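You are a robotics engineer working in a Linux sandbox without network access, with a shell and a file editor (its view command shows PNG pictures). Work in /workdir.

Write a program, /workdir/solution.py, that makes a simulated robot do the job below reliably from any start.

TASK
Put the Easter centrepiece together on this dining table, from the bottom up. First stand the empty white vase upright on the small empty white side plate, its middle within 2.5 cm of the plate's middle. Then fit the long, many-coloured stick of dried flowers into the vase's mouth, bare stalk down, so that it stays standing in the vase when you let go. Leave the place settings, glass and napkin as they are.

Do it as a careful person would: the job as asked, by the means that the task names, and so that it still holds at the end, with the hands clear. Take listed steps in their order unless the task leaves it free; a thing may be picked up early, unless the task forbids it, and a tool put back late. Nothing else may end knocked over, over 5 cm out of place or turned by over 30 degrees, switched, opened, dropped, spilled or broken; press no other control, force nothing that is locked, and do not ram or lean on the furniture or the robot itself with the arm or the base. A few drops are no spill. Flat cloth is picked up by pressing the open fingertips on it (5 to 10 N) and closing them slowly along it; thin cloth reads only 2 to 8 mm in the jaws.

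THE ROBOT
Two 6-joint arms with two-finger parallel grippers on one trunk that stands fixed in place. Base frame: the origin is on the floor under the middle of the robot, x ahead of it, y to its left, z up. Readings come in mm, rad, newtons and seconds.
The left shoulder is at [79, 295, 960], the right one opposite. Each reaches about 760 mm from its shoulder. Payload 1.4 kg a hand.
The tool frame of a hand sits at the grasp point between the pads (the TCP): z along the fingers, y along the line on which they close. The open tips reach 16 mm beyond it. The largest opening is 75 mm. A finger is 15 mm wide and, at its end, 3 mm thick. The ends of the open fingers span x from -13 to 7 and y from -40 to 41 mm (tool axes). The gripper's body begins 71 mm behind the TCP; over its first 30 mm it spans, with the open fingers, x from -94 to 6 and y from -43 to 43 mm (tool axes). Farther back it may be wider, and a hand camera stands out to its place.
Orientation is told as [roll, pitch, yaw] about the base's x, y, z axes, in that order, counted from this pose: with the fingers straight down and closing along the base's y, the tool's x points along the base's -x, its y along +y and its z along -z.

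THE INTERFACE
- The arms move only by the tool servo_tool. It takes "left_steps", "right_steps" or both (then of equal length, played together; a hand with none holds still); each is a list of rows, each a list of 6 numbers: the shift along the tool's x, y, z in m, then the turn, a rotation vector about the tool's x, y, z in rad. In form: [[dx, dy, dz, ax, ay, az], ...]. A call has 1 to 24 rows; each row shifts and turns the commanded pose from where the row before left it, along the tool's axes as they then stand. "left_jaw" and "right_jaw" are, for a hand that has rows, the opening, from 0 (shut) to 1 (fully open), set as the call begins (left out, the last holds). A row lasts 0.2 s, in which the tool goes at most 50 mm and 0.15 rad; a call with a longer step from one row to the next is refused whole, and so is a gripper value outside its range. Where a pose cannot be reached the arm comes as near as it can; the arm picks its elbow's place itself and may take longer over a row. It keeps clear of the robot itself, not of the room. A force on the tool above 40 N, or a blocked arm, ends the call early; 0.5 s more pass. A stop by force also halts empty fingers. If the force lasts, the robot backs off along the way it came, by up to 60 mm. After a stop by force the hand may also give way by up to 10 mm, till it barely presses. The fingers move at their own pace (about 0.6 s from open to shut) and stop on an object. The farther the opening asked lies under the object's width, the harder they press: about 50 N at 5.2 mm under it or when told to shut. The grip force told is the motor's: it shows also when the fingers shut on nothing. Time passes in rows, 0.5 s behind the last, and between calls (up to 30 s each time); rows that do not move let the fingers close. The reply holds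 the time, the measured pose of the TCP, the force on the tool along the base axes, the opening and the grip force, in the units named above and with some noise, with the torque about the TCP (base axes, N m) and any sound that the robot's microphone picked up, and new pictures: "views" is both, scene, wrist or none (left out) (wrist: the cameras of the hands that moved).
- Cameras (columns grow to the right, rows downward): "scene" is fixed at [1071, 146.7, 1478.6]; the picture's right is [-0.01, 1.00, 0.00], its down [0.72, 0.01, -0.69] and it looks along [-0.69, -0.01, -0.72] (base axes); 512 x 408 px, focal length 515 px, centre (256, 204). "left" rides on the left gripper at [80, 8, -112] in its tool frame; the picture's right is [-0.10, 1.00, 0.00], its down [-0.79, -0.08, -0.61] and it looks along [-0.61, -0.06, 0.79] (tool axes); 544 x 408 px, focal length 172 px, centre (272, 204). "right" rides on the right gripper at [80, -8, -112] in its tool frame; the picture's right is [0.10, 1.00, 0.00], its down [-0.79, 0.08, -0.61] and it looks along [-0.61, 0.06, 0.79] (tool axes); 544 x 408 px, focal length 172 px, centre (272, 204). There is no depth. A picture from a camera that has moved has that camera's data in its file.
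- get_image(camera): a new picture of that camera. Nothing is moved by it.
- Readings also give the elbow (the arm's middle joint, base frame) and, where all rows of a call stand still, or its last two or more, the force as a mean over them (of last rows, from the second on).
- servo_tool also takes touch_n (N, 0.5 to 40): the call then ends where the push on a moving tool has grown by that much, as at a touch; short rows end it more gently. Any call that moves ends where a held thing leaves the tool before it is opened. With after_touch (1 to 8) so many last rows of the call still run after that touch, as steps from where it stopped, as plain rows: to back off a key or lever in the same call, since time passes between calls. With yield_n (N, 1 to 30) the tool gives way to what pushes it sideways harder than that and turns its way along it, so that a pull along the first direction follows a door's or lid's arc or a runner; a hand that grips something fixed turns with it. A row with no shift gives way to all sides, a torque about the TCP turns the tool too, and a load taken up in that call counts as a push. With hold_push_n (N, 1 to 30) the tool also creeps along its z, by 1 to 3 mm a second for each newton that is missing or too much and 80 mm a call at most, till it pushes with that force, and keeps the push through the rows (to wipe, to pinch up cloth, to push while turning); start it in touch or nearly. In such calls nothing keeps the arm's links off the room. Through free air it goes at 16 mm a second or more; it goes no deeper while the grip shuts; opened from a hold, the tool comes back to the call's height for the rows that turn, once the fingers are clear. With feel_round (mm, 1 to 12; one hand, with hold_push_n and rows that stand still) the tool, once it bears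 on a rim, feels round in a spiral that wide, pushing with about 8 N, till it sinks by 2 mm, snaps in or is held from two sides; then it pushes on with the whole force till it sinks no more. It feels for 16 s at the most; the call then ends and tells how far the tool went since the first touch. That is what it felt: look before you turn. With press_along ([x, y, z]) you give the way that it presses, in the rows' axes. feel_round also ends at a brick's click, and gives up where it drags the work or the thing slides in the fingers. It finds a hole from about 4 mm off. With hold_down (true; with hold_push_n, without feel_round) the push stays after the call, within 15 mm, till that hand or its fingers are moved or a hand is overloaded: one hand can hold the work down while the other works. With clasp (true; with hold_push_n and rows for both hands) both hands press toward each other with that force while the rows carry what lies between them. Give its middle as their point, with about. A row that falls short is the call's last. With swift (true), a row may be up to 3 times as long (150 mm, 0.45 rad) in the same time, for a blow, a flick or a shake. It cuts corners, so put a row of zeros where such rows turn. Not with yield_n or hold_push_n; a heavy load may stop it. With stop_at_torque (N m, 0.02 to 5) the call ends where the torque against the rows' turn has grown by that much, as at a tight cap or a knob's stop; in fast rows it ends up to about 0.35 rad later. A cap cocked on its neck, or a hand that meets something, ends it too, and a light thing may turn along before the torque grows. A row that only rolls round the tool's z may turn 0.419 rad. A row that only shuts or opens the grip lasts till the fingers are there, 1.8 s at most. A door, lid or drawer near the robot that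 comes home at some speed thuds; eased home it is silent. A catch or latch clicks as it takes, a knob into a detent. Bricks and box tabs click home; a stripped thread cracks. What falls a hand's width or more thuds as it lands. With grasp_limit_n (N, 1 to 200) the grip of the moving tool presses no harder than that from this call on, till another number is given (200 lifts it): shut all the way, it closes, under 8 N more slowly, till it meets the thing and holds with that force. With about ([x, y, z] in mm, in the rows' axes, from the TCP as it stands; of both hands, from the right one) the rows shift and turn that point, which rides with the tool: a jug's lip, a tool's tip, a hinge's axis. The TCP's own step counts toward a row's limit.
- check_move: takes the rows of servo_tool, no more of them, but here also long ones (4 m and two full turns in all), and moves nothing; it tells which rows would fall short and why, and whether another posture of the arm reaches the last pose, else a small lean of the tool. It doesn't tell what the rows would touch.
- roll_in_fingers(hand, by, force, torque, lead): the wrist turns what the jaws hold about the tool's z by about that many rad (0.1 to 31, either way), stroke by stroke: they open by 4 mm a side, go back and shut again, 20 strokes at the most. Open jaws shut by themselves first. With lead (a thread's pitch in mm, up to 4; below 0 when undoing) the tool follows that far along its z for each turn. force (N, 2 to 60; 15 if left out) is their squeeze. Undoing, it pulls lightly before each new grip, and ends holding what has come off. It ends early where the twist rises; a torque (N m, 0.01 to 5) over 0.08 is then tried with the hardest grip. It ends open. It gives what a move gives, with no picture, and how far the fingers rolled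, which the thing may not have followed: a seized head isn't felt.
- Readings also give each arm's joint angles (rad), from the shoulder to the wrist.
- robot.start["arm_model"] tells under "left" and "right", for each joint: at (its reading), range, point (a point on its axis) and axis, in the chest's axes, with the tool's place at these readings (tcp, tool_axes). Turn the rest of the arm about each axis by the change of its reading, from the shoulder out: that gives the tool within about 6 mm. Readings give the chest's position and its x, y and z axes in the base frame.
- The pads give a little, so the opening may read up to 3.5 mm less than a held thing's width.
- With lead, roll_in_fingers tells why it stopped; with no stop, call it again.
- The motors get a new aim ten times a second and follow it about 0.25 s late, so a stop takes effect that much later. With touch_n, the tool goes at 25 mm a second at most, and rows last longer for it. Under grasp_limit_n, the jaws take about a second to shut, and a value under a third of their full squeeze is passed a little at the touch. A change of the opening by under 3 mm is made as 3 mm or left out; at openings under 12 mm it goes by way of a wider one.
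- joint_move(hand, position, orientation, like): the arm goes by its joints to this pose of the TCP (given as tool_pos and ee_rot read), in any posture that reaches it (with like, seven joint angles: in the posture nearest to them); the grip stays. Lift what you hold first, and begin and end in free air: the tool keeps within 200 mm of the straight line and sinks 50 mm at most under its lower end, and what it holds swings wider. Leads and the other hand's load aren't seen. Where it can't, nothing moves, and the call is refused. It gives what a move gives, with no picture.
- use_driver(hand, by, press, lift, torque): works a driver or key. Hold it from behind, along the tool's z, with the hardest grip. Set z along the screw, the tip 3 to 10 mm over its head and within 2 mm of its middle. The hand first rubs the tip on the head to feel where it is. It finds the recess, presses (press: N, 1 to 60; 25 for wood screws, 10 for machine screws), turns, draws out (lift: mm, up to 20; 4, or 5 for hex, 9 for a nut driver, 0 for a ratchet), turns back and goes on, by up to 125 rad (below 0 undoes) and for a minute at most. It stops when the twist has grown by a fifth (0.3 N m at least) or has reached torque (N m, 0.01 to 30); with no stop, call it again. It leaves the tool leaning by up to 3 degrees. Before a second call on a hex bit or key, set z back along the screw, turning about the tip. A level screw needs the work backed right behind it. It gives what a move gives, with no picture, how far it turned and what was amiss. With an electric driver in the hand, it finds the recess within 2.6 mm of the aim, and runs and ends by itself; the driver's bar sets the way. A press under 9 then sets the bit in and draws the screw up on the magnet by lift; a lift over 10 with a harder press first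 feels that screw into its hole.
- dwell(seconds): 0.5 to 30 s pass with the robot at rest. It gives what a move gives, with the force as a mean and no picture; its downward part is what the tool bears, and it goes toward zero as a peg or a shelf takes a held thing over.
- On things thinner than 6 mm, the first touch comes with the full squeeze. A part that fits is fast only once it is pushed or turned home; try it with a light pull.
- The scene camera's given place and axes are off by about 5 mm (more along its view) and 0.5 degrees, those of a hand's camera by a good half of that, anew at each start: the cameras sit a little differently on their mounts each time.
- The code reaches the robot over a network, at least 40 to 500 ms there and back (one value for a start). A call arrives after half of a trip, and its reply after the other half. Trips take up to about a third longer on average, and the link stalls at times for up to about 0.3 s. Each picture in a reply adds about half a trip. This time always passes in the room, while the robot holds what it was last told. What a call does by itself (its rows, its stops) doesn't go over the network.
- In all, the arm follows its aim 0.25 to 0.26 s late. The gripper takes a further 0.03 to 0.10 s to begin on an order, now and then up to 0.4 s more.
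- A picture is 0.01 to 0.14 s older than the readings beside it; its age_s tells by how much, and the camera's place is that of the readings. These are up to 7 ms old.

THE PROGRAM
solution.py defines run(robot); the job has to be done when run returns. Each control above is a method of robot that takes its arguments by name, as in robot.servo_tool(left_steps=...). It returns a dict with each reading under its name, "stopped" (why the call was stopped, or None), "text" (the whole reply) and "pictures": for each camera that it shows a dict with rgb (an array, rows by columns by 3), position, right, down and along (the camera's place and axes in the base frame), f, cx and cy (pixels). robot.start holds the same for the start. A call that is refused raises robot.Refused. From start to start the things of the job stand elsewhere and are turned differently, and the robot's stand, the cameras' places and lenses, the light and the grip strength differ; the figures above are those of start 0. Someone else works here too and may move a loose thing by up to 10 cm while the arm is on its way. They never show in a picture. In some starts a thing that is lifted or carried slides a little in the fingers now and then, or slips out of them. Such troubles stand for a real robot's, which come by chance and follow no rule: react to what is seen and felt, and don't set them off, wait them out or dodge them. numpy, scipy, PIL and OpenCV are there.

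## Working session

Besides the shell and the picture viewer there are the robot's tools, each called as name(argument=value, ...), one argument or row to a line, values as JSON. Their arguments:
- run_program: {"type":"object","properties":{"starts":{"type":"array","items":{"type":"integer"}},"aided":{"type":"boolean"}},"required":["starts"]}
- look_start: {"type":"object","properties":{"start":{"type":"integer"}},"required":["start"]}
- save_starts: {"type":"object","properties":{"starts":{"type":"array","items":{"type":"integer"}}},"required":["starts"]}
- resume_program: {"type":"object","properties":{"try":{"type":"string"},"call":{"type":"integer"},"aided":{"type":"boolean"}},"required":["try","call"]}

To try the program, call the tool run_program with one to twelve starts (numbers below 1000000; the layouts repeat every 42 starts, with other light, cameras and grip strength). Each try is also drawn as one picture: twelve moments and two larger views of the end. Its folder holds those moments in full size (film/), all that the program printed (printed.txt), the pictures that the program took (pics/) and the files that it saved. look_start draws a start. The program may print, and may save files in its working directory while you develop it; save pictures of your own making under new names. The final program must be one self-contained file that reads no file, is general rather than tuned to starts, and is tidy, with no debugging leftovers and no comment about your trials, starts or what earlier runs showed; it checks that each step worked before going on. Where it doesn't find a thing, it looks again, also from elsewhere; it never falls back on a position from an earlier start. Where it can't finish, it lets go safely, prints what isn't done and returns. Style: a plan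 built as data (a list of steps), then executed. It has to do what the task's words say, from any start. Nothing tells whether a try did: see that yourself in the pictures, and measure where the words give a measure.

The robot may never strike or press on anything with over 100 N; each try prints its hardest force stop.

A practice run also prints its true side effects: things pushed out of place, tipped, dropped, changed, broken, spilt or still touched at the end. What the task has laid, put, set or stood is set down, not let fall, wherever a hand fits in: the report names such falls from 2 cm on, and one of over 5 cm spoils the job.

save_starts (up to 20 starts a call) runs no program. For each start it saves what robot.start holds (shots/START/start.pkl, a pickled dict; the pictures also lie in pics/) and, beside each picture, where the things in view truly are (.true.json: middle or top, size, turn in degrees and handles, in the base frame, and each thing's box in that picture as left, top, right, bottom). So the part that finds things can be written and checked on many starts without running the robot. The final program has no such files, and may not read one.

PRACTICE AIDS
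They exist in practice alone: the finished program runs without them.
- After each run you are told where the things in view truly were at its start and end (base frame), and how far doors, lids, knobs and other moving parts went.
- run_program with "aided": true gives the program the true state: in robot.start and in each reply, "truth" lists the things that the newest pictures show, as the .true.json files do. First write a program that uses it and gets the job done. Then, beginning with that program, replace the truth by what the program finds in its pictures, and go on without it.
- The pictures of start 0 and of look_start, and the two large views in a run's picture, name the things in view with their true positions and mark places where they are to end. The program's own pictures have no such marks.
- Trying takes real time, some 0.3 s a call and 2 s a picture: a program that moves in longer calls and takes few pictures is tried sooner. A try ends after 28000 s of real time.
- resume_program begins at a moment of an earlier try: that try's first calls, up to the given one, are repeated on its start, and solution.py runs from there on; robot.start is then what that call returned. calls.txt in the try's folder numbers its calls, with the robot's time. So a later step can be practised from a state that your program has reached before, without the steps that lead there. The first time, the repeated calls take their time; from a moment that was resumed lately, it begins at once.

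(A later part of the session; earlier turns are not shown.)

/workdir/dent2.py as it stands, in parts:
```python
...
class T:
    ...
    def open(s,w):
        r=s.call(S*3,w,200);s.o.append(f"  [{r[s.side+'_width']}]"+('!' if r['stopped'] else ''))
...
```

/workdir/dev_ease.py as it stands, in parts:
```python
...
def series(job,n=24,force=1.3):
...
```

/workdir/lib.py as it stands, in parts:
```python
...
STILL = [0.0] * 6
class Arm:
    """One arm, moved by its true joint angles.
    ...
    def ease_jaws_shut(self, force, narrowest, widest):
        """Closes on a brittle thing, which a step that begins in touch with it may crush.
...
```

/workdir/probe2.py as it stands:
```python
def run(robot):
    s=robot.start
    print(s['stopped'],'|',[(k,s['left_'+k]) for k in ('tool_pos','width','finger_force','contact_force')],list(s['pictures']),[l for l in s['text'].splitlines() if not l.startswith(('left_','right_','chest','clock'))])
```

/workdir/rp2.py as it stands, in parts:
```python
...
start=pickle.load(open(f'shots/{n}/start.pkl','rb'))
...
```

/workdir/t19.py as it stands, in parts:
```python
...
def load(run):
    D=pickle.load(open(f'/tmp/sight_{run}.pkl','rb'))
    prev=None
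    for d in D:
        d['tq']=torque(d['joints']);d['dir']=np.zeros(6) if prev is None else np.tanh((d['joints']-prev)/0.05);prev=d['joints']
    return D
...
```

View /workdir/runs/126_start180/film.png

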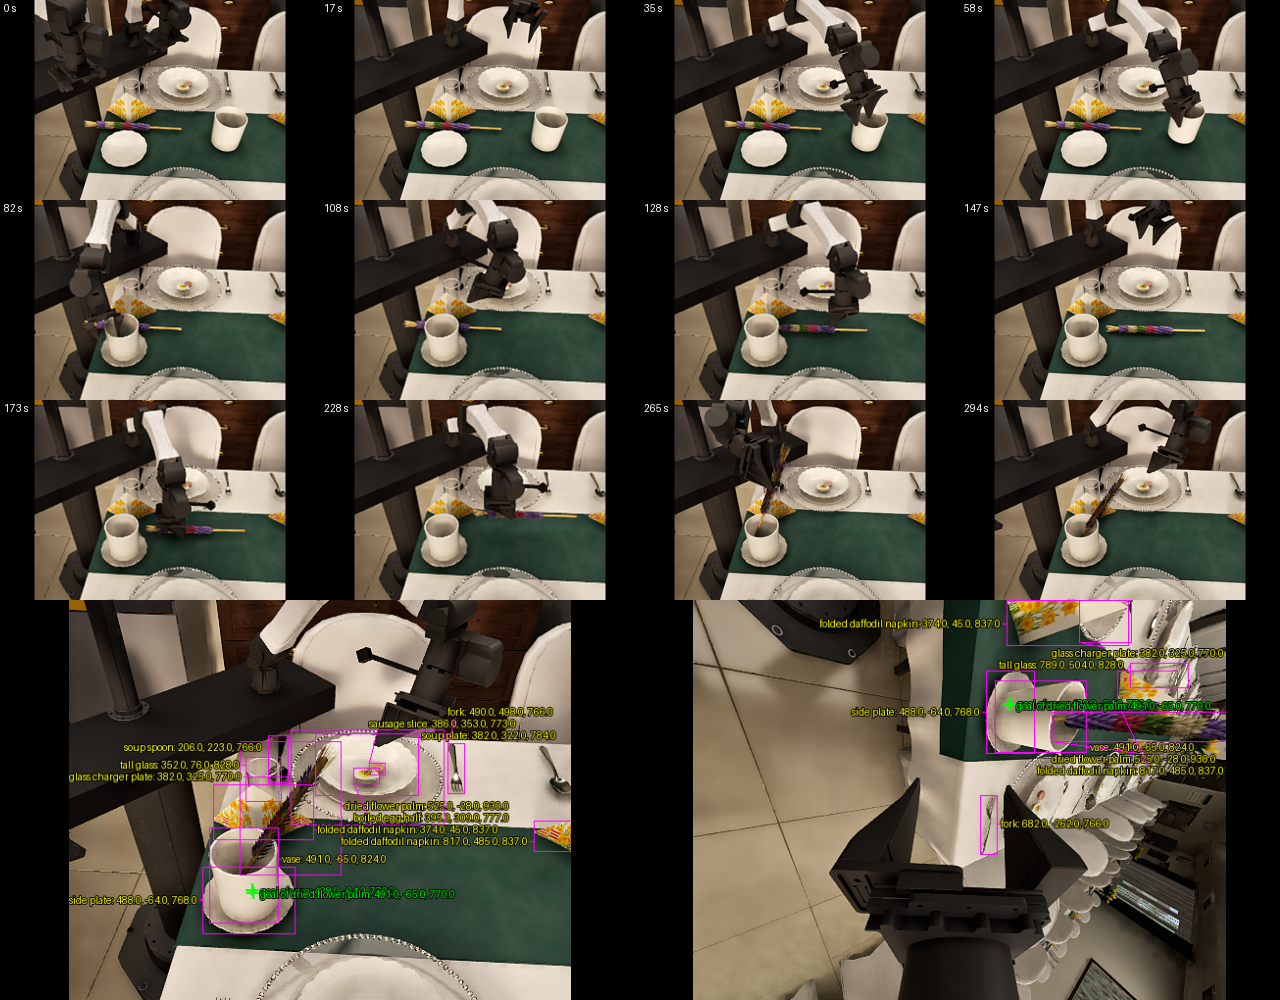

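```bash
cd /workdir; cp probe2.py solution.py
```

```text
(no output)
```

resume_program(
  try="126_start180",
  call=95,
)

```text
start 180: the program ran to its end; ended at 216 s after 0 calls; force stops 0; side effects: easter palm broken; easter palm is still touched; picture: runs/127_start180/film.png
truly, at the start (base frame, mm): vase middle [687.0, 223.0, 820.0], turned -157.0 degrees; side plate middle [488.0, -64.0, 768.0], turned 135.0 degrees; dried flower palm middle [429.0, 12.0, 775.0], turned -135.0 degrees; tall glass middle [352.0, 76.0, 828.0], turned 135.0 degrees; boiled egg half middle [395.0, 309.0, 777.0], turned 39.0 degrees; soup plate middle [382.0, 322.0, 784.0], turned 126.0 degrees; folded daffodil napkin middle [374.0, 45.0, 837.0], turned -133.0 degrees; soup spoon middle [206.0, 223.0, 766.0], turned -42.0 degrees; glass charger plate middle [382.0, 325.0, 770.0], turned -154.0 degrees; sausage slice middle [386.0, 353.0, 773.0], turned 135.0 degrees; fork middle [490.0, 498.0, 766.0], turned -48.0 degrees; fork middle [682.0, -262.0, 766.0], turned 137.0 degrees
truly, at the end (base frame, mm): vase middle [491.0, -65.0, 824.0], turned -165.0 degrees; side plate middle [488.0, -64.0, 768.0], turned 135.0 degrees; dried flower palm middle [591.0, 171.0, 776.0], turned -133.0 degrees; vase top [491.0, -65.0, 770.0], turned -165.0 degrees; folded daffodil napkin middle [374.0, 45.0, 837.0], turned -133.0 degrees; tall glass middle [352.0, 76.0, 828.0], turned 135.0 degrees; boiled egg half middle [395.0, 309.0, 777.0], turned 39.0 degrees; soup plate middle [382.0, 322.0, 784.0], turned 126.0 degrees; glass charger plate middle [382.0, 325.0, 770.0], turned -154.0 degrees; sausage slice middle [386.0, 353.0, 773.0], turned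 135.0 degrees; sausage slice middle [794.0, -57.0, 773.0], turned 135.0 degrees; glass charger plate middle [792.0, -85.0, 770.0], turned 118.0 degrees; soup plate middle [793.0, -84.0, 784.0], turned -70.0 degrees; fork middle [682.0, -262.0, 766.0], turned 137.0 degrees; soup spoon middle [206.0, 223.0, 766.0], turned -42.0 degrees; boiled egg half middle [806.0, -100.0, 777.0], turned 43.0 degrees
None | [('tool_pos', [561.9, 132.6, 786.4]), ('width', 26.5), ('finger_force', 0.9), ('contact_force', [-4.2, 2.3, 1.0])] [] ["left joints allow a turn about the tool's z of: [0.0, -0.873]"]
```

```bash
cd /workdir && cat dev_ease.py; cat cyc.py wedge.py | head -60; grep -n "TIP_CLEARANCE\|FINGERTIP" src/*.py; sed -n '/^def grip_pose/,/^def insertion_poses/p' src/f_planning.py
```

```text
import sys;sys.path.insert(0,'/workdir')
exec(open('/workdir/dev.py').read())
def series(job,n=24,force=1.3):
    job.grip,job.arm=job.with_least_leeway(lambda:job.best_pick(job.things["stick"]),"stick")
    job.reach_for_stick();arm=job.arm;base=arm.goal;along=job.things['stick'].along
    rng=np.random.default_rng(0);log=[]
    def order(d):
        c=arm.reply['clock'];stop=False
        if d is not None: arm.opening=arm.read('width')+d
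        try: arm.send([STILL])
        except Slip: stop=True
        tr.append((d,arm.read('width'),arm.read('finger_force'),stop,arm.reply['clock']-c,arm.read('tool_pos')[2]));return arm.read('finger_force')
    def step():
        w=arm.read('width')
        for by in (-1.95,-2.1,-2.3,-2.6):
            f=order(by)
            if arm.read('width')<w-1: break
        return f
    for k in range(n):
        tr=[]
        if k%6==0:
            if k:
                order(48-arm.read('width'));pose=Pose(base.position+rng.uniform(-12,12)*along,base.rotation)
                with suppress(Setback): arm.move_towards(raised(pose,10),SLOW);arm.move_towards(pose,SLOW)
            order(36-arm.read('width'))
        else: order(int(rng.integers(4,6)))
        for j in range(14):
            f=step()
            if f>0.2: f=np.mean([f]+[order(None) for _ in range(2 if f>0.6 else 1)])
            if f>force or arm.read('width')<19: break
            order(4 if f<0.25 else 5);order(-3)
        log.append((f,tr));pickle.dump(log,open('series.pkl','wb'))
        if arm.read('width')<19: break
    order(20)
    raise DeadEnd('done')
PLAN[1].steps[1]=series
"""grip test: close, lift, hold, lower, open; logs width/force and the stick's place against the hand"""
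import sys;sys.path.insert(0,"/workdir")
import numpy as np
from devlib import *
S=[[0.]*6]
def cycles(robot,mode,n,lim=2.5,heights=(7,14,21,28,35,42)):
    h=H(robot,'left');h.report=lambda tag='':None
    p0=h.p.copy();R0=h.R.copy();out=open('cyc.txt','w')
    def call(**k):
        r=robot.servo_tool(**k);h.last=r
        if r['stopped']: h.sync();o.append('<stop>')
        return r
    def st(r):
        t=[x for x in r.get('truth',[]) if 'palm' in x['name']][0]
        return np.array(t['centre'])-r['left_tool_pos'],t['yaw'],t['tilt']
    def f(r,ref):
        d,y,t=st(r);return f"{r['left_width']}/{r['left_finger_force']}"+('' if np.abs(d-ref[0]).max()<3.5 and abs(y-ref[1])<2 and t<4 else f"{np.round(d-ref[0]).astype(int).tolist()}t{t}".replace(' ',''))+('!' if r['stopped'] else '')
    for k in range(n):
        o=[]
        call(left_steps=S*4,left_jaw=44/75)
        for _ in range(4):
            e=p0-h.meas()[0]
            if abs(e[2])<1.5 and np.abs(e).max()<3: break
            h.go(h.p+e,R0)
        low=h.p.copy()
        r=call(left_steps=S*2,views='wrist');im=np.asarray(r['pictures']['left']['rgb'],float)[60:150,200:340]
        o.append('PX %.1f z%.0f'%(np.clip((im[...,2]-im[...,1]-4)/16,0,1).sum(1).mean(),h.meas()[0][2]))
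        call(left_steps=S*6,left_jaw=0.0,grasp_limit_n=lim);r=call(left_steps=S)
        o.append(f"({r['left_width']}/{r['left_finger_force']})");w,g=r['left_width'],r['left_finger_force']
        if mode=='hold': r=call(left_steps=S,left_jaw=(w+1.2)/75)
        if mode=='again':
            call(left_steps=S*3,left_jaw=42/75);call(left_steps=S*4,left_jaw=(w+1.3-(4.3-g)/1.4)/75,grasp_limit_n=200);r=call(left_steps=S*2)
        ref=st(r);o+=[f(r,ref),'|']
        for z in heights:
            r=h.go(p0+[0,0,z+3],R0,step=50);o.append(f(r,ref))
            if r['stopped']: h.sync()
        r=h.go(low+[0,0,-3],R0,step=10);o+=['|',f(r,ref)]
        if r['stopped']: h.sync();h.go(low+[0,0,-3],R0,step=10)
        print(k,*o,file=out);out.flush()
    call(left_steps=S*4,left_jaw=44/75)
import sys;sys.path.insert(0,'/workdir')
from lib import *
class Fake:
    def __init__(s,r):
        s.r=r;s.start=r.servo_tool(left_steps=[STILL],right_steps=[STILL],views='both');s.stops=0
    def servo_tool(s,**k):
        rep=s.r.servo_tool(**k)
        return rep
def setup(robot,side='left'):
    f=Fake(robot);arm=Arm(f,side,Rig());arm.opening=arm.ordered=48.0
    return f,arm
def wedge(robot,targets,forces=(3,6,9),pics=False):
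    f,arm=setup(robot);base=arm.goal;out=open('dent.txt','w');z0=base.position[2]
    y=base.rotation[:,1];back=unit(UP-y*y[2])
    def st(): return f"z{arm.read('tool_pos')[2]-z0:.1f} {arm.read('width')}/{arm.read('finger_force')}"
    def tr():
        if not pics: return ''
        r=robot.servo_tool(left_steps=[STILL],views='both');t=[x for x in r.get('truth',[]) if 'palm' in x['name']]
        return str(t and (t[0]['centre'],t[0]['yaw'],t[0]['tilt']))
    for w in targets:
src/f_planning.py:6:FINGERTIP = 16.0
src/f_planning.py:23:STICK_LIFT, STICK_OPENING, DRAG_OPENING, TIP_CLEARANCE = 105.0, 48.0, 13.0, 4.0
src/f_planning.py:263:    depth = (height - TIP_CLEARANCE - (STICK_RADIUS + 2) * np.abs(np.sin(roll))) / np.cos(roll)
src/f_planning.py:264:    grips = pick(StickGrip(place, way, lean, roll, np.minimum(depth, FINGERTIP + 6)), depth > 5)
src/f_planning.py:273:    return Stick(vector(0, 0, FINGERTIP + beyond) - place[..., None] * along, along)
src/g_job.py:316:        arm.bear(-DRAG_PUSH, vector(0, 0, FINGERTIP))
src/g_job.py:336:        touch = raised(pose, (STICK_OPENING / 2 - STICK_RADIUS) * abs(np.sin(self.grip.roll)) - TIP_CLEARANCE)
def grip_pose(grip, stick):
    attitude = turn(2, bearing(stick.along)) @ turn(1, np.arccos(stick.along[2]))
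    return hand_pose(stick_in_hand(grip), stick.tip, attitude @ turn(2, grip.roll + np.pi * (grip.way > 0)))


def insertion_poses(held, vase, azimuth, twist):
```

save_starts(
  starts=[180],
)

```text
shots/180: start.pkl, pics/000_scene.true.json, pics/000_right.true.json, pics/000_left.true.json
```

```bash
cd /workdir && cat > probe3.py <<'E'
import sys;sys.path.insert(0,'/workdir')
from lib import *
def run(robot):
    a=Arm.__new__(Arm);a.side='left';a.reply=robot.start;a.opening=a.ordered=48.0;o=[]
    class S:
        def servo_tool(s,**k):
            c=a.reply['clock'];r=robot.servo_tool(**k);o.append(f"{len(o)+1}:"+(f">{k['left_jaw']*75:.1f}" if 'left_jaw' in k else '')+f" {r['left_width']}/{r['left_finger_force']} z{r['left_tool_pos'][2]:.0f} {r['clock']-c:.1f}s"+('!' if r['stopped'] else ''));return r
    a.robot=S();print(robot.start['left_tool_pos'],robot.start['left_width'])
    a.ease_jaws_shut(1.3,15,37);print(' | '.join(o))
    robot.servo_tool(left_steps=[STILL],right_steps=[STILL],views='both')
E
cp probe3.py solution.py; python3 rp2.py 126_start180 136 >/dev/null 2>&1; tail -14 runs/126_start180/dev.txt | cut -c1-280
```

```text
#12 t=68 survey [395, 27] 139 0.48 [0.36] None [[394, 311, 1012], [378, -312, 929]]
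#13 t=71 look 3.0s plate 0.68 [486, -62, 768] | stick 0.75 [586, 173, 776] | vase 0.76 [489, -63, 824] tilt 0/None 
       [('sp', 0.72, 0.8), ('sv', 0.77, 0.6), ('ss', 0.76, 0.1), ('rp', 0.68, 0.5), ('rv', 0.77, 0.4), ('rs', 0.31, 1.7), ('lp', 0.61, 1.4), ('lv', 0.42, 1.2), ('ls', 0.63, 0.7)] L [0.1, 0.3, -0.5, 5.0, -1.3, -0.7] [12, 5, -8]
#14 t=73 look 2.6s plate 0.68 [487, -63, 768] | stick 0.72 [586, 175, 776] | vase 0.76 [489, -63, 824] tilt 0/None 
       [('sp', 0.71, 0.4), ('sv', 0.8, 0.7), ('ss', 0.75, 0.7), ('rp', 0.69, 0.4), ('rv', 0.76, 0.3), ('lv', 0.51, 3.1), ('ls', 0.66, 0.9)] L [0.0, 0.2, -0.6, 5.1, -1.3, -0.8] [13, 7, -9]
#14 t=73 straddle 0.0s left tcp [556, 143, 780] miss [0, 0, 0] q [-0.41, 1.06, 1.02, 1.06, 0.0, -1.91] w 48.0 g 0.1 F [0.9, 0.9, -0.2]
       hold [222, 0, 4] [-1.0, 0.0, -0.0] tilt 0
      margin 0.136 read [-0.41  1.05  1.03  0.97  0.02 -1.9 ] err [ 0.   0.2 -0.6  5.1 -1.3 -0.8] [13.  7. -3.] aimpos [561. 133. 785.] StickGrip(place=np.float64(222.0), way=np.int64(-1), lean=np.float64(0.0), roll=np.float64(0.0), depth=np.float64(11.5))
#14 t=73 take_hold 0.0s left tcp [556, 143, 780] miss [0, 0, 0] q [-0.41, 1.06, 1.02, 1.06, 0.0, -1.91] w 29.3 g 0.1 F [0.9, 0.9, -0.2]
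#14 t=73 grip_stick 0.0s left tcp [556, 143, 780] miss [0, 0, 0] q [-0.41, 1.06, 1.02, 1.06, 0.0, -1.91] w 29.3 g 0.1 F [0.9, 0.9, -0.2]
#15 t=136 look 1.5s plate 0.69 [486, -63, 768] | vase 0.74 [489, -63, 825] tilt 1/None 
       [('sp', 0.72, 0.6), ('sv', 0.74, 0.9), ('rp', 0.69, 0.5), ('rv', 0.77, 0.6), ('lp', 0.51, 0.6), ('lv', 0.44, 2.1)] L [-0.1, 0.2, -1.4, 5.7, -1.2, -0.8] [10, 6, -13]
       HELD [0.54 0.2  0.49] [0.   0.   0.02] [-1.  0. -1.  0. -0.  3.] s 221 w 29.3 tilt 90 [595, 187, 878] 
#15 t=136 lift_stick 1.9s left tcp [566, 157, 882] miss [-2, 0, 2] q [-0.37, 1.08, 0.54, 1.53, 0.0, -1.95] w 29.3 g 0.1 F [0.9, 0.9, -0.2]
```

resume_program(
  try="126_start180",
  call=61,
)

```text
start 180: the program ran to its end; ended at 205 s after 26 calls; force stops 0; side effects: easter palm is still touched; picture: runs/129_start180/film.png
truly, at the start (base frame, mm): vase middle [687.0, 223.0, 820.0], turned -157.0 degrees; side plate middle [488.0, -64.0, 768.0], turned 135.0 degrees; dried flower palm middle [429.0, 12.0, 775.0], turned -135.0 degrees; tall glass middle [352.0, 76.0, 828.0], turned 135.0 degrees; boiled egg half middle [395.0, 309.0, 777.0], turned 39.0 degrees; soup plate middle [382.0, 322.0, 784.0], turned 126.0 degrees; folded daffodil napkin middle [374.0, 45.0, 837.0], turned -133.0 degrees; soup spoon middle [206.0, 223.0, 766.0], turned -42.0 degrees; glass charger plate middle [382.0, 325.0, 770.0], turned -154.0 degrees; sausage slice middle [386.0, 353.0, 773.0], turned 135.0 degrees; fork middle [490.0, 498.0, 766.0], turned -48.0 degrees; fork middle [682.0, -262.0, 766.0], turned 137.0 degrees
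truly, at the end (base frame, mm): vase middle [491.0, -65.0, 824.0], turned -165.0 degrees; side plate middle [488.0, -64.0, 768.0], turned 135.0 degrees; dried flower palm middle [590.0, 171.0, 776.0], turned -133.0 degrees; folded daffodil napkin middle [374.0, 45.0, 837.0], turned -133.0 degrees; tall glass middle [352.0, 76.0, 828.0], turned 135.0 degrees; boiled egg half middle [395.0, 309.0, 777.0], turned 39.0 degrees; soup plate middle [382.0, 322.0, 784.0], turned 126.0 degrees; glass charger plate middle [382.0, 325.0, 770.0], turned -154.0 degrees; sausage slice middle [386.0, 353.0, 773.0], turned 135.0 degrees; sausage slice middle [794.0, -57.0, 773.0], turned 135.0 degrees; glass charger plate middle [792.0, -85.0, 770.0], turned 118.0 degrees; soup plate middle [793.0, -84.0, 784.0], turned -70.0 degrees; fork middle [682.0, -262.0, 766.0], turned 137.0 degrees; soup spoon middle [206.0, 223.0, 766.0], turned -42.0 degrees; boiled egg half middle [806.0, -100.0, 777.0], turned 43.0 degrees; fork middle [490.0, 498.0, 766.0], turned -48.0 degrees
[561.8, 132.7, 784.9] 37.1
1:>37.0 37.1/0.2 z785 0.9s | 2:>35.1 34.0/0.0 z785 1.5s | 3: 34.0/0.1 z785 1.0s | 4:>38.0 38.1/0.0 z786 1.1s | 5:>35.1 35.0/0.1 z785 1.5s | 6:>33.0 32.0/0.2 z785 1.5s | 7: 32.0/0.0 z785 1.0s | 8:>36.0 36.0/0.0 z785 1.0s | 9:>33.0 33.0/0.0 z785 1.5s | 10:>31.1 30.3/1.1 z785 1.4s | 11: 30.3/0.6 z785 1.0s | 12: 30.3/1.3 z785 1.0s | 13: 30.3/1.1 z785 1.0s | 14:>35.3 35.4/0.1 z785 1.1s | 15:>32.4 32.3/0.0 z785 1.0s | 16:>30.3 29.2/1.0 z786 1.5s | 17: 29.2/1.1 z786 0.9s | 18: 29.2/1.6 z786 1.0s | 19: 29.2/1.3 z786 1.0s | 20:>34.2 34.3/0.0 z786 1.2s | 21:>31.3 31.6/0.3 z786 1.4s | 22:>29.7 28.9/1.3 z786 1.1s | 23: 28.9/1.8 z786 1.0s | 24: 28.9/2.0 z786 0.9s | 25: 28.9/1.9 z786 1.0s
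```

```bash
cd /workdir && sed -i 's/^    a.ease_jaws_shut/    sj=a.step_jaws\n    def first(*c): a.step_jaws=sj\n    a.step_jaws=first\n    a.ease_jaws_shut/' probe3.py && cp probe3.py solution.py
```

```text
(no output)
```

resume_program(
  try="126_start180",
  call=61,
)

```text
start 180: the program ran to its end; ended at 227 s after 43 calls; force stops 0; side effects: easter palm broken; easter palm is still touched; picture: runs/130_start180/film.png
truly, at the start (base frame, mm): vase middle [687.0, 223.0, 820.0], turned -157.0 degrees; side plate middle [488.0, -64.0, 768.0], turned 135.0 degrees; dried flower palm middle [429.0, 12.0, 775.0], turned -135.0 degrees; tall glass middle [352.0, 76.0, 828.0], turned 135.0 degrees; boiled egg half middle [395.0, 309.0, 777.0], turned 39.0 degrees; soup plate middle [382.0, 322.0, 784.0], turned 126.0 degrees; folded daffodil napkin middle [374.0, 45.0, 837.0], turned -133.0 degrees; soup spoon middle [206.0, 223.0, 766.0], turned -42.0 degrees; glass charger plate middle [382.0, 325.0, 770.0], turned -154.0 degrees; sausage slice middle [386.0, 353.0, 773.0], turned 135.0 degrees; fork middle [490.0, 498.0, 766.0], turned -48.0 degrees; fork middle [682.0, -262.0, 766.0], turned 137.0 degrees
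truly, at the end (base frame, mm): vase middle [491.0, -65.0, 824.0], turned -165.0 degrees; side plate middle [488.0, -64.0, 768.0], turned 135.0 degrees; dried flower palm middle [591.0, 171.0, 776.0], turned -133.0 degrees; folded daffodil napkin middle [374.0, 45.0, 837.0], turned -133.0 degrees; tall glass middle [352.0, 76.0, 828.0], turned 135.0 degrees; boiled egg half middle [395.0, 309.0, 777.0], turned 39.0 degrees; soup plate middle [382.0, 322.0, 784.0], turned 126.0 degrees; glass charger plate middle [382.0, 325.0, 770.0], turned -154.0 degrees; sausage slice middle [386.0, 353.0, 773.0], turned 135.0 degrees; sausage slice middle [794.0, -57.0, 773.0], turned 135.0 degrees; glass charger plate middle [792.0, -85.0, 770.0], turned 118.0 degrees; soup plate middle [793.0, -84.0, 784.0], turned -70.0 degrees; fork middle [682.0, -262.0, 766.0], turned 137.0 degrees; soup spoon middle [206.0, 223.0, 766.0], turned -42.0 degrees; boiled egg half middle [806.0, -100.0, 777.0], turned 43.0 degrees; fork middle [490.0, 498.0, 766.0], turned -48.0 degrees
[561.8, 132.7, 784.9] 37.1
1:>35.1 34.0/0.1 z785 1.4s | 2: 34.0/0.0 z785 1.0s | 3:>38.0 38.1/0.1 z785 1.2s | 4:>35.1 35.0/0.0 z784 1.1s | 5:>33.0 32.0/0.1 z784 1.4s | 6: 32.0/0.2 z784 1.0s | 7:>36.0 36.0/0.1 z785 1.0s | 8:>33.0 33.0/0.0 z786 1.4s | 9:>31.1 30.3/0.4 z786 1.5s | 10: 30.3/1.0 z786 1.0s | 11: 30.3/0.6 z786 1.0s | 12: 30.3/1.0 z786 1.0s | 13:>35.3 35.4/0.0 z786 1.2s | 14:>32.4 32.3/0.1 z786 1.5s | 15:>30.3 30.9/0.1 z786 1.5s | 16: 29.9/0.1 z786 1.4s | 17:>33.9 34.0/0.1 z786 1.5s | 18:>31.0 30.9/0.0 z786 1.5s | 19:>28.9 27.9/0.9 z786 0.9s | 20: 27.9/0.5 z786 1.0s | 21: 27.9/0.2 z786 1.1s | 22: 27.9/0.1 z786 1.0s | 23:>32.9 33.0/0.0 z786 1.2s | 24:>30.0 29.9/0.1 z786 1.4s | 25:>27.9 27.2/0.4 z786 1.5s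 | 26: 27.2/1.2 z786 1.0s | 27: 27.2/1.3 z786 1.0s | 28: 27.2/0.6 z786 1.0s | 29:>32.2 32.3/0.0 z786 1.0s | 30:>29.3 29.2/0.0 z786 1.4s | 31:>27.2 26.5/1.3 z786 1.5s | 32: 26.5/1.2 z786 1.0s | 33: 26.5/1.6 z786 1.0s | 34: 26.5/1.0 z786 1.0s | 35:>31.5 31.3/0.0 z787 1.0s | 36:>28.3 28.6/0.8 z787 1.4s | 37:>32.6 32.6/0.1 z787 1.2s | 38:>29.6 29.6/0.1 z787 1.0s | 39:>27.7 26.9/0.7 z787 1.5s | 40: 26.9/1.2 z787 0.9s | 41: 26.9/1.5 z787 1.0s | 42: 26.9/1.1 z787 1.0s
```

```bash
cd /workdir && cp good_v10.py solution.py; for f in ser.py ser2.py ser3.py ser4.py saw.py band4.py dent3.py; do echo "=== $f $(date -r $f +%d-%H:%M)"; cat $f | cut -c1-220; done; ls runs/*/series.pkl runs/*/dent.txt | cut -d/ -f2- | tr '\n' ' '
```

```text
=== ser.py 03-21:07
import sys,pickle,glob,numpy as np
for run in sys.argv[1:]:
    log=pickle.load(open(glob.glob(f'runs/{run}*/series.pkl')[0],'rb'))
    c=np.array([tr[-1][1]+np.mean([x[2] for x in tr[-2:]])/1.26 for L,o,tr in log])
    F=np.array([np.mean([x[2] for x in tr[-2:]]) for L,o,tr in log]);Ls=np.array([l[0] for l in log])
    print(run,len(log),'times',np.round([x[0] for x in log[0][2]],2))
    print(' c:',*['%.1f'%np.median(c[k:k+6]) for k in range(0,len(c),6)])
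    for L in sorted(set(Ls)): print(' L',L,'n',(Ls==L).sum(),'F hist 0..8',np.histogram(F[Ls==L],np.arange(0,9.1,1))[0])
    for k in range(1,len(c)):
        before=np.median(c[max(0,k-3):k]);after=np.median(c[k:k+3])
        if before-after>0.9 and c[k-1]-c[k]>0.5 or F[k]>6.3: print('  ',k,'L',log[k][0],'o %.1f'%log[k][1],'%.1f->%.1f'%(before,after),*[f'{w}/{f}' for _,w,f in log[k][2]])
    mv=[(k,l) for k,l in enumerate(log) if np.ptp([x[1] for x in l[2]])>0.8]
    print(' moved after first reading:',len(mv),*[f"[{k} L{l[0]} "+' '.join(f'{w}/{f}' for _,w,f in l[2])+']' for k,l in mv[:22]])
=== ser2.py 03-22:14
import sys,pickle,glob,numpy as np
log=pickle.load(open(glob.glob(f'runs/{sys.argv[1]}*/series.pkl')[0],'rb'))
c=np.array([tr[-1][1]+np.mean([x[2] for x in tr[-2:]])/1.26 for L,o,tr in log])
print(len(log),' c:',*['%.1f'%np.median(c[k:k+5]) for k in range(0,len(c),5)])
show=set(range(int(sys.argv[2]) if len(sys.argv)>2 else 0))
for k in range(1,len(c)):
    if np.median(c[max(0,k-3):k])-np.median(c[k:k+3])>0.9 and c[k-1]-c[k]>0.5: show|={k-1,k}
for k in sorted(show): print(k,'L',log[k][0],*[(f'{a:.1f}>' if a else '')+f'{w}/{f}'+'!'*s for a,w,f,s in log[k][2]])
=== ser3.py 03-23:26
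import sys,pickle,glob,numpy as np
for run in sys.argv[1].split(','):
    log=pickle.load(open(glob.glob(f'runs/{run}*/series.pkl')[0],'rb'))
    print(run,len(log),*[f'{tr[-1][1]}/{f:.1f}' for f,tr in log])
    odd=[]
    for k,(f,tr) in enumerate(log):
        for a,b in zip(tr,tr[1:]):
            exp={3.4:3,-3.6:-3.8}.get(b[0],0)
            if abs(b[1]-a[1]-exp)>0.5: odd.append(f'[{k}: {a[1]}/{a[2]} {b[0]} {b[1]}/{b[2]}{"!"*b[3]} {b[4]:.1f}s]')
    print(' odd',len(odd),*odd[:30])
    for k in map(int,sys.argv[2:]): print(k,*[f'{w}/{f}'+'!'*s+f'({t:.1f})' for d,w,f,s,t in log[k][1]])
=== ser4.py 04-04:20
import sys,pickle,glob,numpy as np
for run in sys.argv[1:]:
    log=pickle.load(open(glob.glob(f'runs/{run}*/series.pkl')[0],'rb'))
    c=np.array([tr[-1][1]+tr[-1][2]/1.26 for L,o,tr in log]);F=np.array([tr[-1][2] for L,o,tr in log]);Ls=[l[0] for l in log]
    print(run,len(log),'t',np.round([x[0] for x in log[0][2]],1),'c:',*['%.1f'%np.median(c[k:k+8]) for k in range(0,len(c),8)])
    for L in sorted(set(Ls),key=str):
        m=np.array([x==L for x in Ls]);print('  L',L,'n',m.sum(),'F hist',np.histogram(F[m],[0,.7,2,4,30])[0],'moved:',*[f"{k}:"+'>'.join(f'{w}/{f}' for _,w,f in l[2]) for k,l in enumerate(log) if l[0]==L and np.ptp([x[1
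    print('  last',*[f"L{l[0]}:"+'>'.join(f'{w}/{f}' for _,w,f in l[2]) for l in log[-3:]])
=== saw.py 04-11:10
import pickle,re,sys
def show(run):
    L=pickle.load(open(f'runs/{run}/log.pkl','rb'));txt=open(f'runs/{run}/dev.txt').read()
    for m in re.finditer(r'#(\d+) t=\d+ grip_stick \S+ (\w+)',txt):
        n1,s=int(m[1]),m[2]
        n0=max(int(x) for x in re.findall(r'#(\d+) t=\d+ straddle',txt) if int(x)<n1)
        o=[];w=L[n0-1][2][s+'_width']
        for n,k,r in L[n0:n1+5]:
            o.append((f"\n  [{k[s+'_jaw']*75-w:+.1f}]" if k.get(s+'_jaw',0)*75-w>0 else f"[{k[s+'_jaw']*75-w:+.1f}]" if s+'_jaw' in k else '')+(f"{r[s+'_width']}/" if r[s+'_width']!=w else '')+f"{r[s+'_finger_force']}"+(
        print(run,re.findall(r'HELD.* (s \d+)',txt)[:1],*o)
for r in sys.argv[1:]:show(r)
=== band4.py 04-03:21
import numpy as np
S=[[0.]*6]
def run(robot):
    out=open('dent.txt','w');rng=np.random.default_rng(4)
    def call(rows,w=None,lim=None):
        k={}
        if w is not None:k['left_jaw']=max(w,0)/75
        if lim is not None:k['grasp_limit_n']=lim
        r=robot.servo_tool(left_steps=rows,**k);return r['left_width'],r['left_finger_force'],r['clock']
    o=[]
    for c in range(50):
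        call(S*3,45+3*rng.random())
        a=call(S*6,0.0,2.5);w,F,t=call(S)
        if w<14: break
        w2,F2,t2=call(S,w+0.7-0.33*F);e=call(S*2)
        jolt=abs(w2-w)>0.35 or F2>F+3 or abs(e[0]-w)>0.35
        f=call(S*3,None,F+3) if c%3==2 else e
        o.append((f'({a[0]}/{a[1]})' if abs(a[0]-w)>0.4 else '')+f'{w}/{F}'+(f'>>{w2}/{F2},{e[0]}/{e[1]}' if jolt else '')+('T' if t2-t>1.3 else '')+(f'L>{f[0]}/{f[1]}' if abs(f[0]-e[0])>0.35 else ''))
    print(*o,file=out)
    out.flush()
=== dent3.py 03-23:26
import sys,pickle;sys.path.insert(0,"/workdir")
from dent2 import *
def series(robot,limits,n=150,seed=1,lo=35,hi=48,rows=1):
    t=T(robot);rng=np.random.default_rng(seed);log=[]
    for k in range(n):
        L=limits[k%len(limits)];o=rng.uniform(lo,hi);r=t.call(S*3,o,200);c0=r['clock'];tr=[]
        t.sign*=-1
        r=t.call([[t.sign*1e-4,0,0,0,0,0]]+S*(rows-1),0,L);tr.append((r['clock']-c0,r['left_width'],r['left_finger_force']))
        for j in range(3):
            r=t.call(S);tr.append((r['clock']-c0,r['left_width'],r['left_finger_force']))
        log.append((L,o,tr));pickle.dump(log,open('series.pkl','wb'))
        if tr[-1][1]<19: break
    t.call(S*3,48,200)
def series2(robot,limits,n=150,seed=1,lo=42,hi=48):
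    t=T(robot);rng=np.random.default_rng(seed);log=[]
    for k in range(n):
        L=limits[k%len(limits)];o=rng.uniform(lo,hi);r=t.call(S*2,o,200);c0=r['clock'];tr=[]
        t.sign*=-1
        r=t.call([[t.sign*1e-4,0,0,0,0,0]],0,L);tr.append((r['clock']-c0,r['left_width'],r['left_finger_force']));st=[r['stopped']]
        r=t.call(S*3,r['left_width']+0.7);tr.append((r['clock']-c0,r['left_width'],r['left_finger_force']));st+=[r['stopped']]
        r=t.call(S*12);tr.append((r['clock']-c0,r['left_width'],r['left_finger_force']));st+=[r['stopped']]
        log.append((L,o,tr));pickle.dump(log,open('series.pkl','wb'))
        if any(st): print(k,st,file=t.out);t.out.flush()
        if tr[-1][1]<19: break
    t.call(S*3,48,200)
def stairs(robot,limits,n=100,seed=1,ask=1.7,stop=0.5):
    t=T(robot);rng=np.random.default_rng(seed);log=[];c=30.5
    for k in range(n):
        L=limits[k%len(limits)];o=c+rng.uniform(3.5,6.5);r=t.call(S*2,o,L);tr=[(0,r['left_width'],r['left_finger_force'],0)]
        for j in range(5):
            a=r['left_width']-ask
            r=t.call(S*3,a);tr.append((a,r['left_width'],r['left_finger_force'],bool(r['stopped'])))
            if r['left_finger_force']>0.25:
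                r=t.call(S*6);tr.append((0,r['left_width'],r['left_finger_force'],bool(r['stopped'])))
                if (tr[-1][2]+tr[-2][2])/2>stop: break
        c=0.5*c+0.5*(tr[-1][1]+tr[-1][2]/1.26)
        log.append((L,o,tr));pickle.dump(log,open('series.pkl','wb'))
        if c<21: break
    t.call(S*3,48,200)
def saw(robot,L,c,ask=2.1):
    t=T(robot);o=[]
    for d in np.repeat(np.arange(0.5,3.01,0.5),10):
        r=t.call(S*2,c-d+8,L);r=t.call(S*2,c-d+3);a=t.g(r)
        r=t.call(S*3,r['left_width']-ask);a+='>'+t.g(r);w=r['left_width']
        r=t.call(S*4);o.append(a+(','+t.g(r) if abs(r['left_width']-w)>0.25 else f",{r['left_finger_force']}"))
        if len(o)==10: print(d,*o,file=t.out);t.out.flush();o=[]
    t.call(S*3,48,200)
def saw2(robot,L,start,asks):
    t=T(robot);o=[]
    for ask in np.repeat(asks,12):
        r=t.call(S*2,start+5,L);r=t.call(S*2,start);a=t.g(r);w0=r['left_width']
        r=t.call(S*3,w0-ask);a+=f">{r['left_width']-w0:.1f}/{r['left_finger_force']}"+'!'*bool(r['stopped']);w=r['left_width']
        r=t.call(S*4);o.append(a+(','+t.g(r) if abs(r['left_width']-w)>0.25 else f",{r['left_finger_force']}"))
        if len(o)==12: print(ask,*o,file=t.out);t.out.flush();o=[]
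    t.call(S*3,48,200)
def soft(robot,n,force,seed=0,first=33):
    t=T(robot);rng=np.random.default_rng(seed);log=[];y0=a0=0
    for k in range(n):
        y,a=rng.uniform(-4,4),rng.uniform(-.05,.05)
        t.call(S,48,200);r=t.call([[0,0,0,0,0,-a0],[0,(y-y0)/1000,0,0,0,0],[0,0,0,0,0,a]]);y0,a0=y,a;tr=[]
        def order(d):
            nonlocal r
            c=r['clock'];w=r['left_width'];r=t.call(S,None if d is None else w+d)
            tr.append((d,r['left_width'],r['left_finger_force'],bool(r['stopped']),r['clock']-c));return r['left_finger_force']
        f=order(round(first-r['left_width'])+0.4)
        for j in range(14):
            if f>force-0.7:
                f=np.mean([f,order(0.7),order(None)])
                if f>force: break
            order(3.4);f=order(-3.6)
        log.append((f,tr));pickle.dump(log,open('series.pkl','wb'))
        if r['left_width']<21: break
    t.call(S*3,48,200)
033_start101/dent.txt 034_start101/dent.txt 040_start101/dent.txt 041_start101/dent.txt 055_start119/dent.txt 056_start101/dent.txt 057_start119/dent.txt 058_start101/dent.txt 059_start119/dent.txt 060_start101/dent.txt 061_start119/dent.txt 062_start101/dent.txt 063_start119/dent.txt 063_start119/series.pkl 064_start101/dent.txt 064_start101/series.pkl 065_start119/dent.txt 065_start119/series.pkl 066_start101/dent.txt 066_start101/series.pkl 067_start101/dent.txt 067_start101/series.pkl 068_start101/dent.txt 068_start101/series.pkl 069_start119/dent.txt 070_start101/dent.txt 071_start119/dent.txt 072_start101/dent.txt 073_start119/dent.txt 073_start119/series.pkl 074_start101/dent.txt 074_start101/series.pkl 078_start200/dent.txt 079_start204/dent.txt 080_start200/dent.txt 081_start204/dent.txt 082_start200/dent.txt 083_start204/dent.txt 084_start200/dent.txt 085_start204/dent.txt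 087_start209/dent.txt 088_start209/dent.txt 089_start209/dent.txt 090_start213/dent.txt 091_start209/series.pkl 092_start211/series.pkl 093_start209/dent.txt 094_start209/dent.txt 099_start127/dent.txt 100_start127/series.pkl 101_start209/series.pkl 102_start209/series.pkl 103_start121/series.pkl 103_start123/series.pkl 103_start124/series.pkl 103_start126/series.pkl 103_start127/series.pkl 103_start128/series.pkl 103_start208/series.pkl 103_start209/series.pkl 103_start211/series.pkl 103_start216/series.pkl 
```

```bash
cd /workdir && cat > t71.py <<'E'
import pickle,glob,numpy as np
tot=0;ev=0
for f in sorted(glob.glob('runs/10[0-3]*/series.pkl')):
    log=pickle.load(open(f,'rb'));print(f[5:17],len(log),' '.join(f"{tr[-1][1]:.1f}/{F:.1f}" for F,tr in log)[:230])
    for k,(F,tr) in enumerate(log):
        tot+=1;odd=[]
        for i in range(1,len(tr)):
            d,w,g,st,t=tr[i][:5];dw=w-tr[i-1][1]
            if (d is None and abs(dw)>0.35) or (d is not None and -3.1<d<0 and not(-3.45<dw<-2.2) and abs(dw)>0.2) or g>4: odd.append(i)
        if odd:
            ev+=1;print('    ',k,' '.join((f"[{d:+.1f}]" if d is not None else '')+f"{w}/{g}"+'!'*st+f"({t:.1f})"+'*'*(i in odd) for i,(d,w,g,st,t,*_) in enumerate(tr) if odd[0]-7<i<odd[0]+4))
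print(tot,ev)
E
python3 t71.py
```

```text
Traceback (most recent call last):
  File "/workdir/t71.py", line 4, in <module>
    log=pickle.load(open(f,'rb'));print(f[5:17],len(log),' '.join(f"{tr[-1][1]:.1f}/{F:.1f}" for F,tr in log)[:230])
                                                         ~~~~~~~~^^^^^^^^^^^^^^^^^^^^^^^^^^^^^^^^^^^^^^^^^^^^
  File "/workdir/t71.py", line 4, in <genexpr>
    log=pickle.load(open(f,'rb'));print(f[5:17],len(log),' '.join(f"{tr[-1][1]:.1f}/{F:.1f}" for F,tr in log)[:230])
                                                                                                 ^^^^
ValueError: too many values to unpack (expected 2)
```

```bash
cd /workdir && sed -i "s#10\[0-3\]\*#103*#" t71.py && python3 t71.py
```

```text
103_start121 24 28.7/1.4 29.2/1.4 28.7/1.8 29.2/1.5 30.9/1.4 28.6/1.6 28.6/1.7 29.1/1.4 28.2/1.8 28.2/1.9 28.9/1.3 28.7/1.4 28.6/1.5 28.6/1.8 29.2/1.4 29.4/1.3 29.1/1.5 28.6/1.9 28.2/1.8 28.7/1.7 28.6/1.8 28.4/1.5 29.1/1.5 28.7/1.8
     4 [+4.0]33.3/0.0(1.3) [-1.9]30.4/1.0(1.2) 30.4/0.9(0.8) 30.4/1.0(0.8) [+5.0]35.4/0.1(0.9) [-3.0]32.5/0.0(0.8) [-1.9]27.9/2.6(0.8)* 30.9/0.7(0.8)* 30.9/0.9(1.2)
103_start123 24 28.6/1.9 29.1/1.4 28.9/1.5 28.7/1.9 29.1/1.6 28.9/1.6 28.9/1.7 29.2/1.5 29.1/1.7 29.6/1.4 29.5/1.4 30.9/1.4 28.7/1.5 28.6/2.0 29.1/1.3 28.9/1.7 25.9/2.1 26.4/1.7 26.4/1.7 26.4/1.3 26.3/1.6 26.7/1.3 26.3/1.9 26.7/1.4
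103_start124 24 27.5/1.7 27.9/1.4 27.7/1.3 28.1/1.4 27.7/1.5 27.5/1.8 27.9/1.4 27.5/1.6 27.3/1.7 27.5/1.6 28.1/1.4 27.5/1.5 27.3/2.0 27.7/1.6 27.9/1.4 27.5/1.8 27.3/1.6 27.3/1.7 27.7/1.6 27.3/1.8 27.7/1.4 27.3/1.9 27.3/1.9 27.5/1.9
103_start126 24 30.0/1.3 29.6/1.4 29.6/1.8 31.2/1.3 30.4/1.3 30.8/1.3 30.8/1.4 29.6/1.8 30.0/1.7 31.6/2.0 29.8/1.5 29.6/1.9 29.4/2.0 30.0/1.4 30.8/1.4 30.8/1.7 31.2/1.5 29.4/2.0 29.6/1.6 29.6/1.4 29.6/1.6 30.2/1.5 30.0/1.3 30.4/1.3
103_start127 24 29.2/1.6 28.8/1.7 28.8/1.8 29.6/1.6 29.2/1.7 29.6/1.3 29.2/2.0 29.2/1.5 28.8/1.8 29.6/1.8 29.6/1.3 29.2/1.8 29.2/1.8 29.2/1.8 28.8/1.6 28.8/1.9 29.6/1.6 29.2/1.8 29.2/2.1 31.6/1.5 32.0/1.5 31.2/1.4 29.6/1.5 30.4/1.8
     16 [-1.9]30.4/1.0(1.4) 30.4/1.0(0.7) 30.4/1.0(0.8) [+5.0]35.2/0.1(0.8) [-3.0]32.0/0.1(1.3) [-1.9]29.2/1.3(0.8) 29.6/1.5(0.8)* 29.6/1.9(0.8)
103_start128 24 28.8/1.6 28.5/1.9 29.1/1.6 28.8/1.6 29.1/1.7 28.5/1.4 28.8/1.8 29.1/1.6 28.8/1.7 28.5/1.7 29.1/1.5 28.8/1.4 29.1/1.7 28.8/1.8 28.5/2.0 28.8/1.4 28.8/1.9 28.5/2.0 28.8/1.5 28.8/1.6 29.1/1.6 29.4/1.3 28.8/1.6 28.5/1.8
103_start208 24 27.5/1.6 27.4/1.6 27.7/1.3 27.4/2.0 27.2/1.6 27.5/1.5 27.2/1.4 26.8/1.7 27.4/1.9 26.8/1.6 27.4/1.6 27.2/1.4 27.5/1.7 28.1/1.4 27.5/1.4 27.4/1.7 27.9/1.3 27.4/1.7 27.2/1.8 27.2/1.6 27.5/1.4 27.9/1.4 27.5/1.6 27.2/2.0
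103_start209 24 26.9/1.7 26.9/1.5 27.4/1.5 27.1/1.9 26.9/1.4 26.6/1.5 27.4/1.7 26.9/1.7 27.4/1.6 27.1/1.5 26.9/2.0 26.6/1.7 27.1/1.6 26.9/1.8 27.6/1.4 26.9/1.5 26.6/1.9 26.6/1.9 26.6/1.9 27.1/1.5 27.6/1.7 27.1/1.7 27.6/1.5 27.1/1.3
103_start211 24 29.1/1.6 28.8/1.7 29.4/1.5 29.8/1.7 29.3/1.5 29.1/1.6 29.0/1.6 29.4/1.5 28.6/1.9 28.6/1.8 29.1/1.4 29.1/1.3 29.1/1.7 29.1/1.5 29.0/1.5 25.4/1.6 25.9/1.5 25.6/1.6 26.1/1.5 26.9/1.5 27.0/1.5 27.5/1.4 26.7/1.5 27.0/1.4
     3 [-3.0]31.8/0.8(0.9) [-1.9]29.1/1.1(1.1) 29.1/1.1(1.0) 29.1/1.2(0.9) [+5.0]34.2/0.0(0.9) [-3.0]31.4/0.9(1.5) [-1.9]27.2/2.9(1.1)* 29.8/1.0(1.4)* 29.8/1.1(1.0)
     15 [-3.0]32.3/0.1(1.4) [-1.9]29.4/1.7(1.5) 29.4/1.0(0.9) 29.4/0.9(0.9) [+5.0]34.6/0.0(1.1) [-3.0]31.7/1.0(1.5) [-1.9]27.4/3.3(1.1)* 29.4/0.1(1.4)* 29.4/0.2(0.9) [+5.0]34.6/0.0(1.2)
103_start216 24 29.0/1.3 29.7/1.4 29.7/1.3 29.0/1.4 29.4/1.3 29.7/1.4 29.0/1.9 29.4/1.5 29.0/1.6 29.4/1.6 29.0/1.7 28.7/2.0 30.0/1.4 29.4/1.6 29.0/1.8 29.4/1.5 29.0/2.1 28.7/1.9 29.4/1.6 29.0/1.7 28.7/1.7 29.4/1.7 29.7/1.6 30.0/1.7
     21 [-1.9]30.0/1.1(1.6) 30.0/1.2(1.0) 30.0/1.0(1.0) [+5.0]35.0/0.1(1.1) [-3.0]32.0/0.1(1.5) [-1.9]29.0/1.8(1.1) 29.4/2.0(1.1)* 29.4/1.4(1.0)
     22 [-3.0]32.3/0.1(1.5) [-1.9]29.7/1.0(1.1) 29.7/1.1(1.0) 29.7/1.1(1.1) [+5.0]34.6/0.1(1.4) [-3.0]31.7/0.4(1.1) [-1.9]27.4/3.4(1.2)* 29.7/0.9(1.6)* 29.7/0.6(1.0)
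     23 [-3.0]32.7/0.1(1.5) [-1.9]30.0/0.7(1.5) 30.0/1.1(1.0) 30.0/1.2(1.1) [+5.0]35.0/0.0(1.1) [-3.0]32.0/0.0(1.5) [-1.9]27.4/3.2(1.1)* 30.0/1.4(1.5)* 30.0/0.6(1.0)
240 7
```

```bash
cd /workdir && cp good_v10.py solution.py
```

```text
(no output)
```

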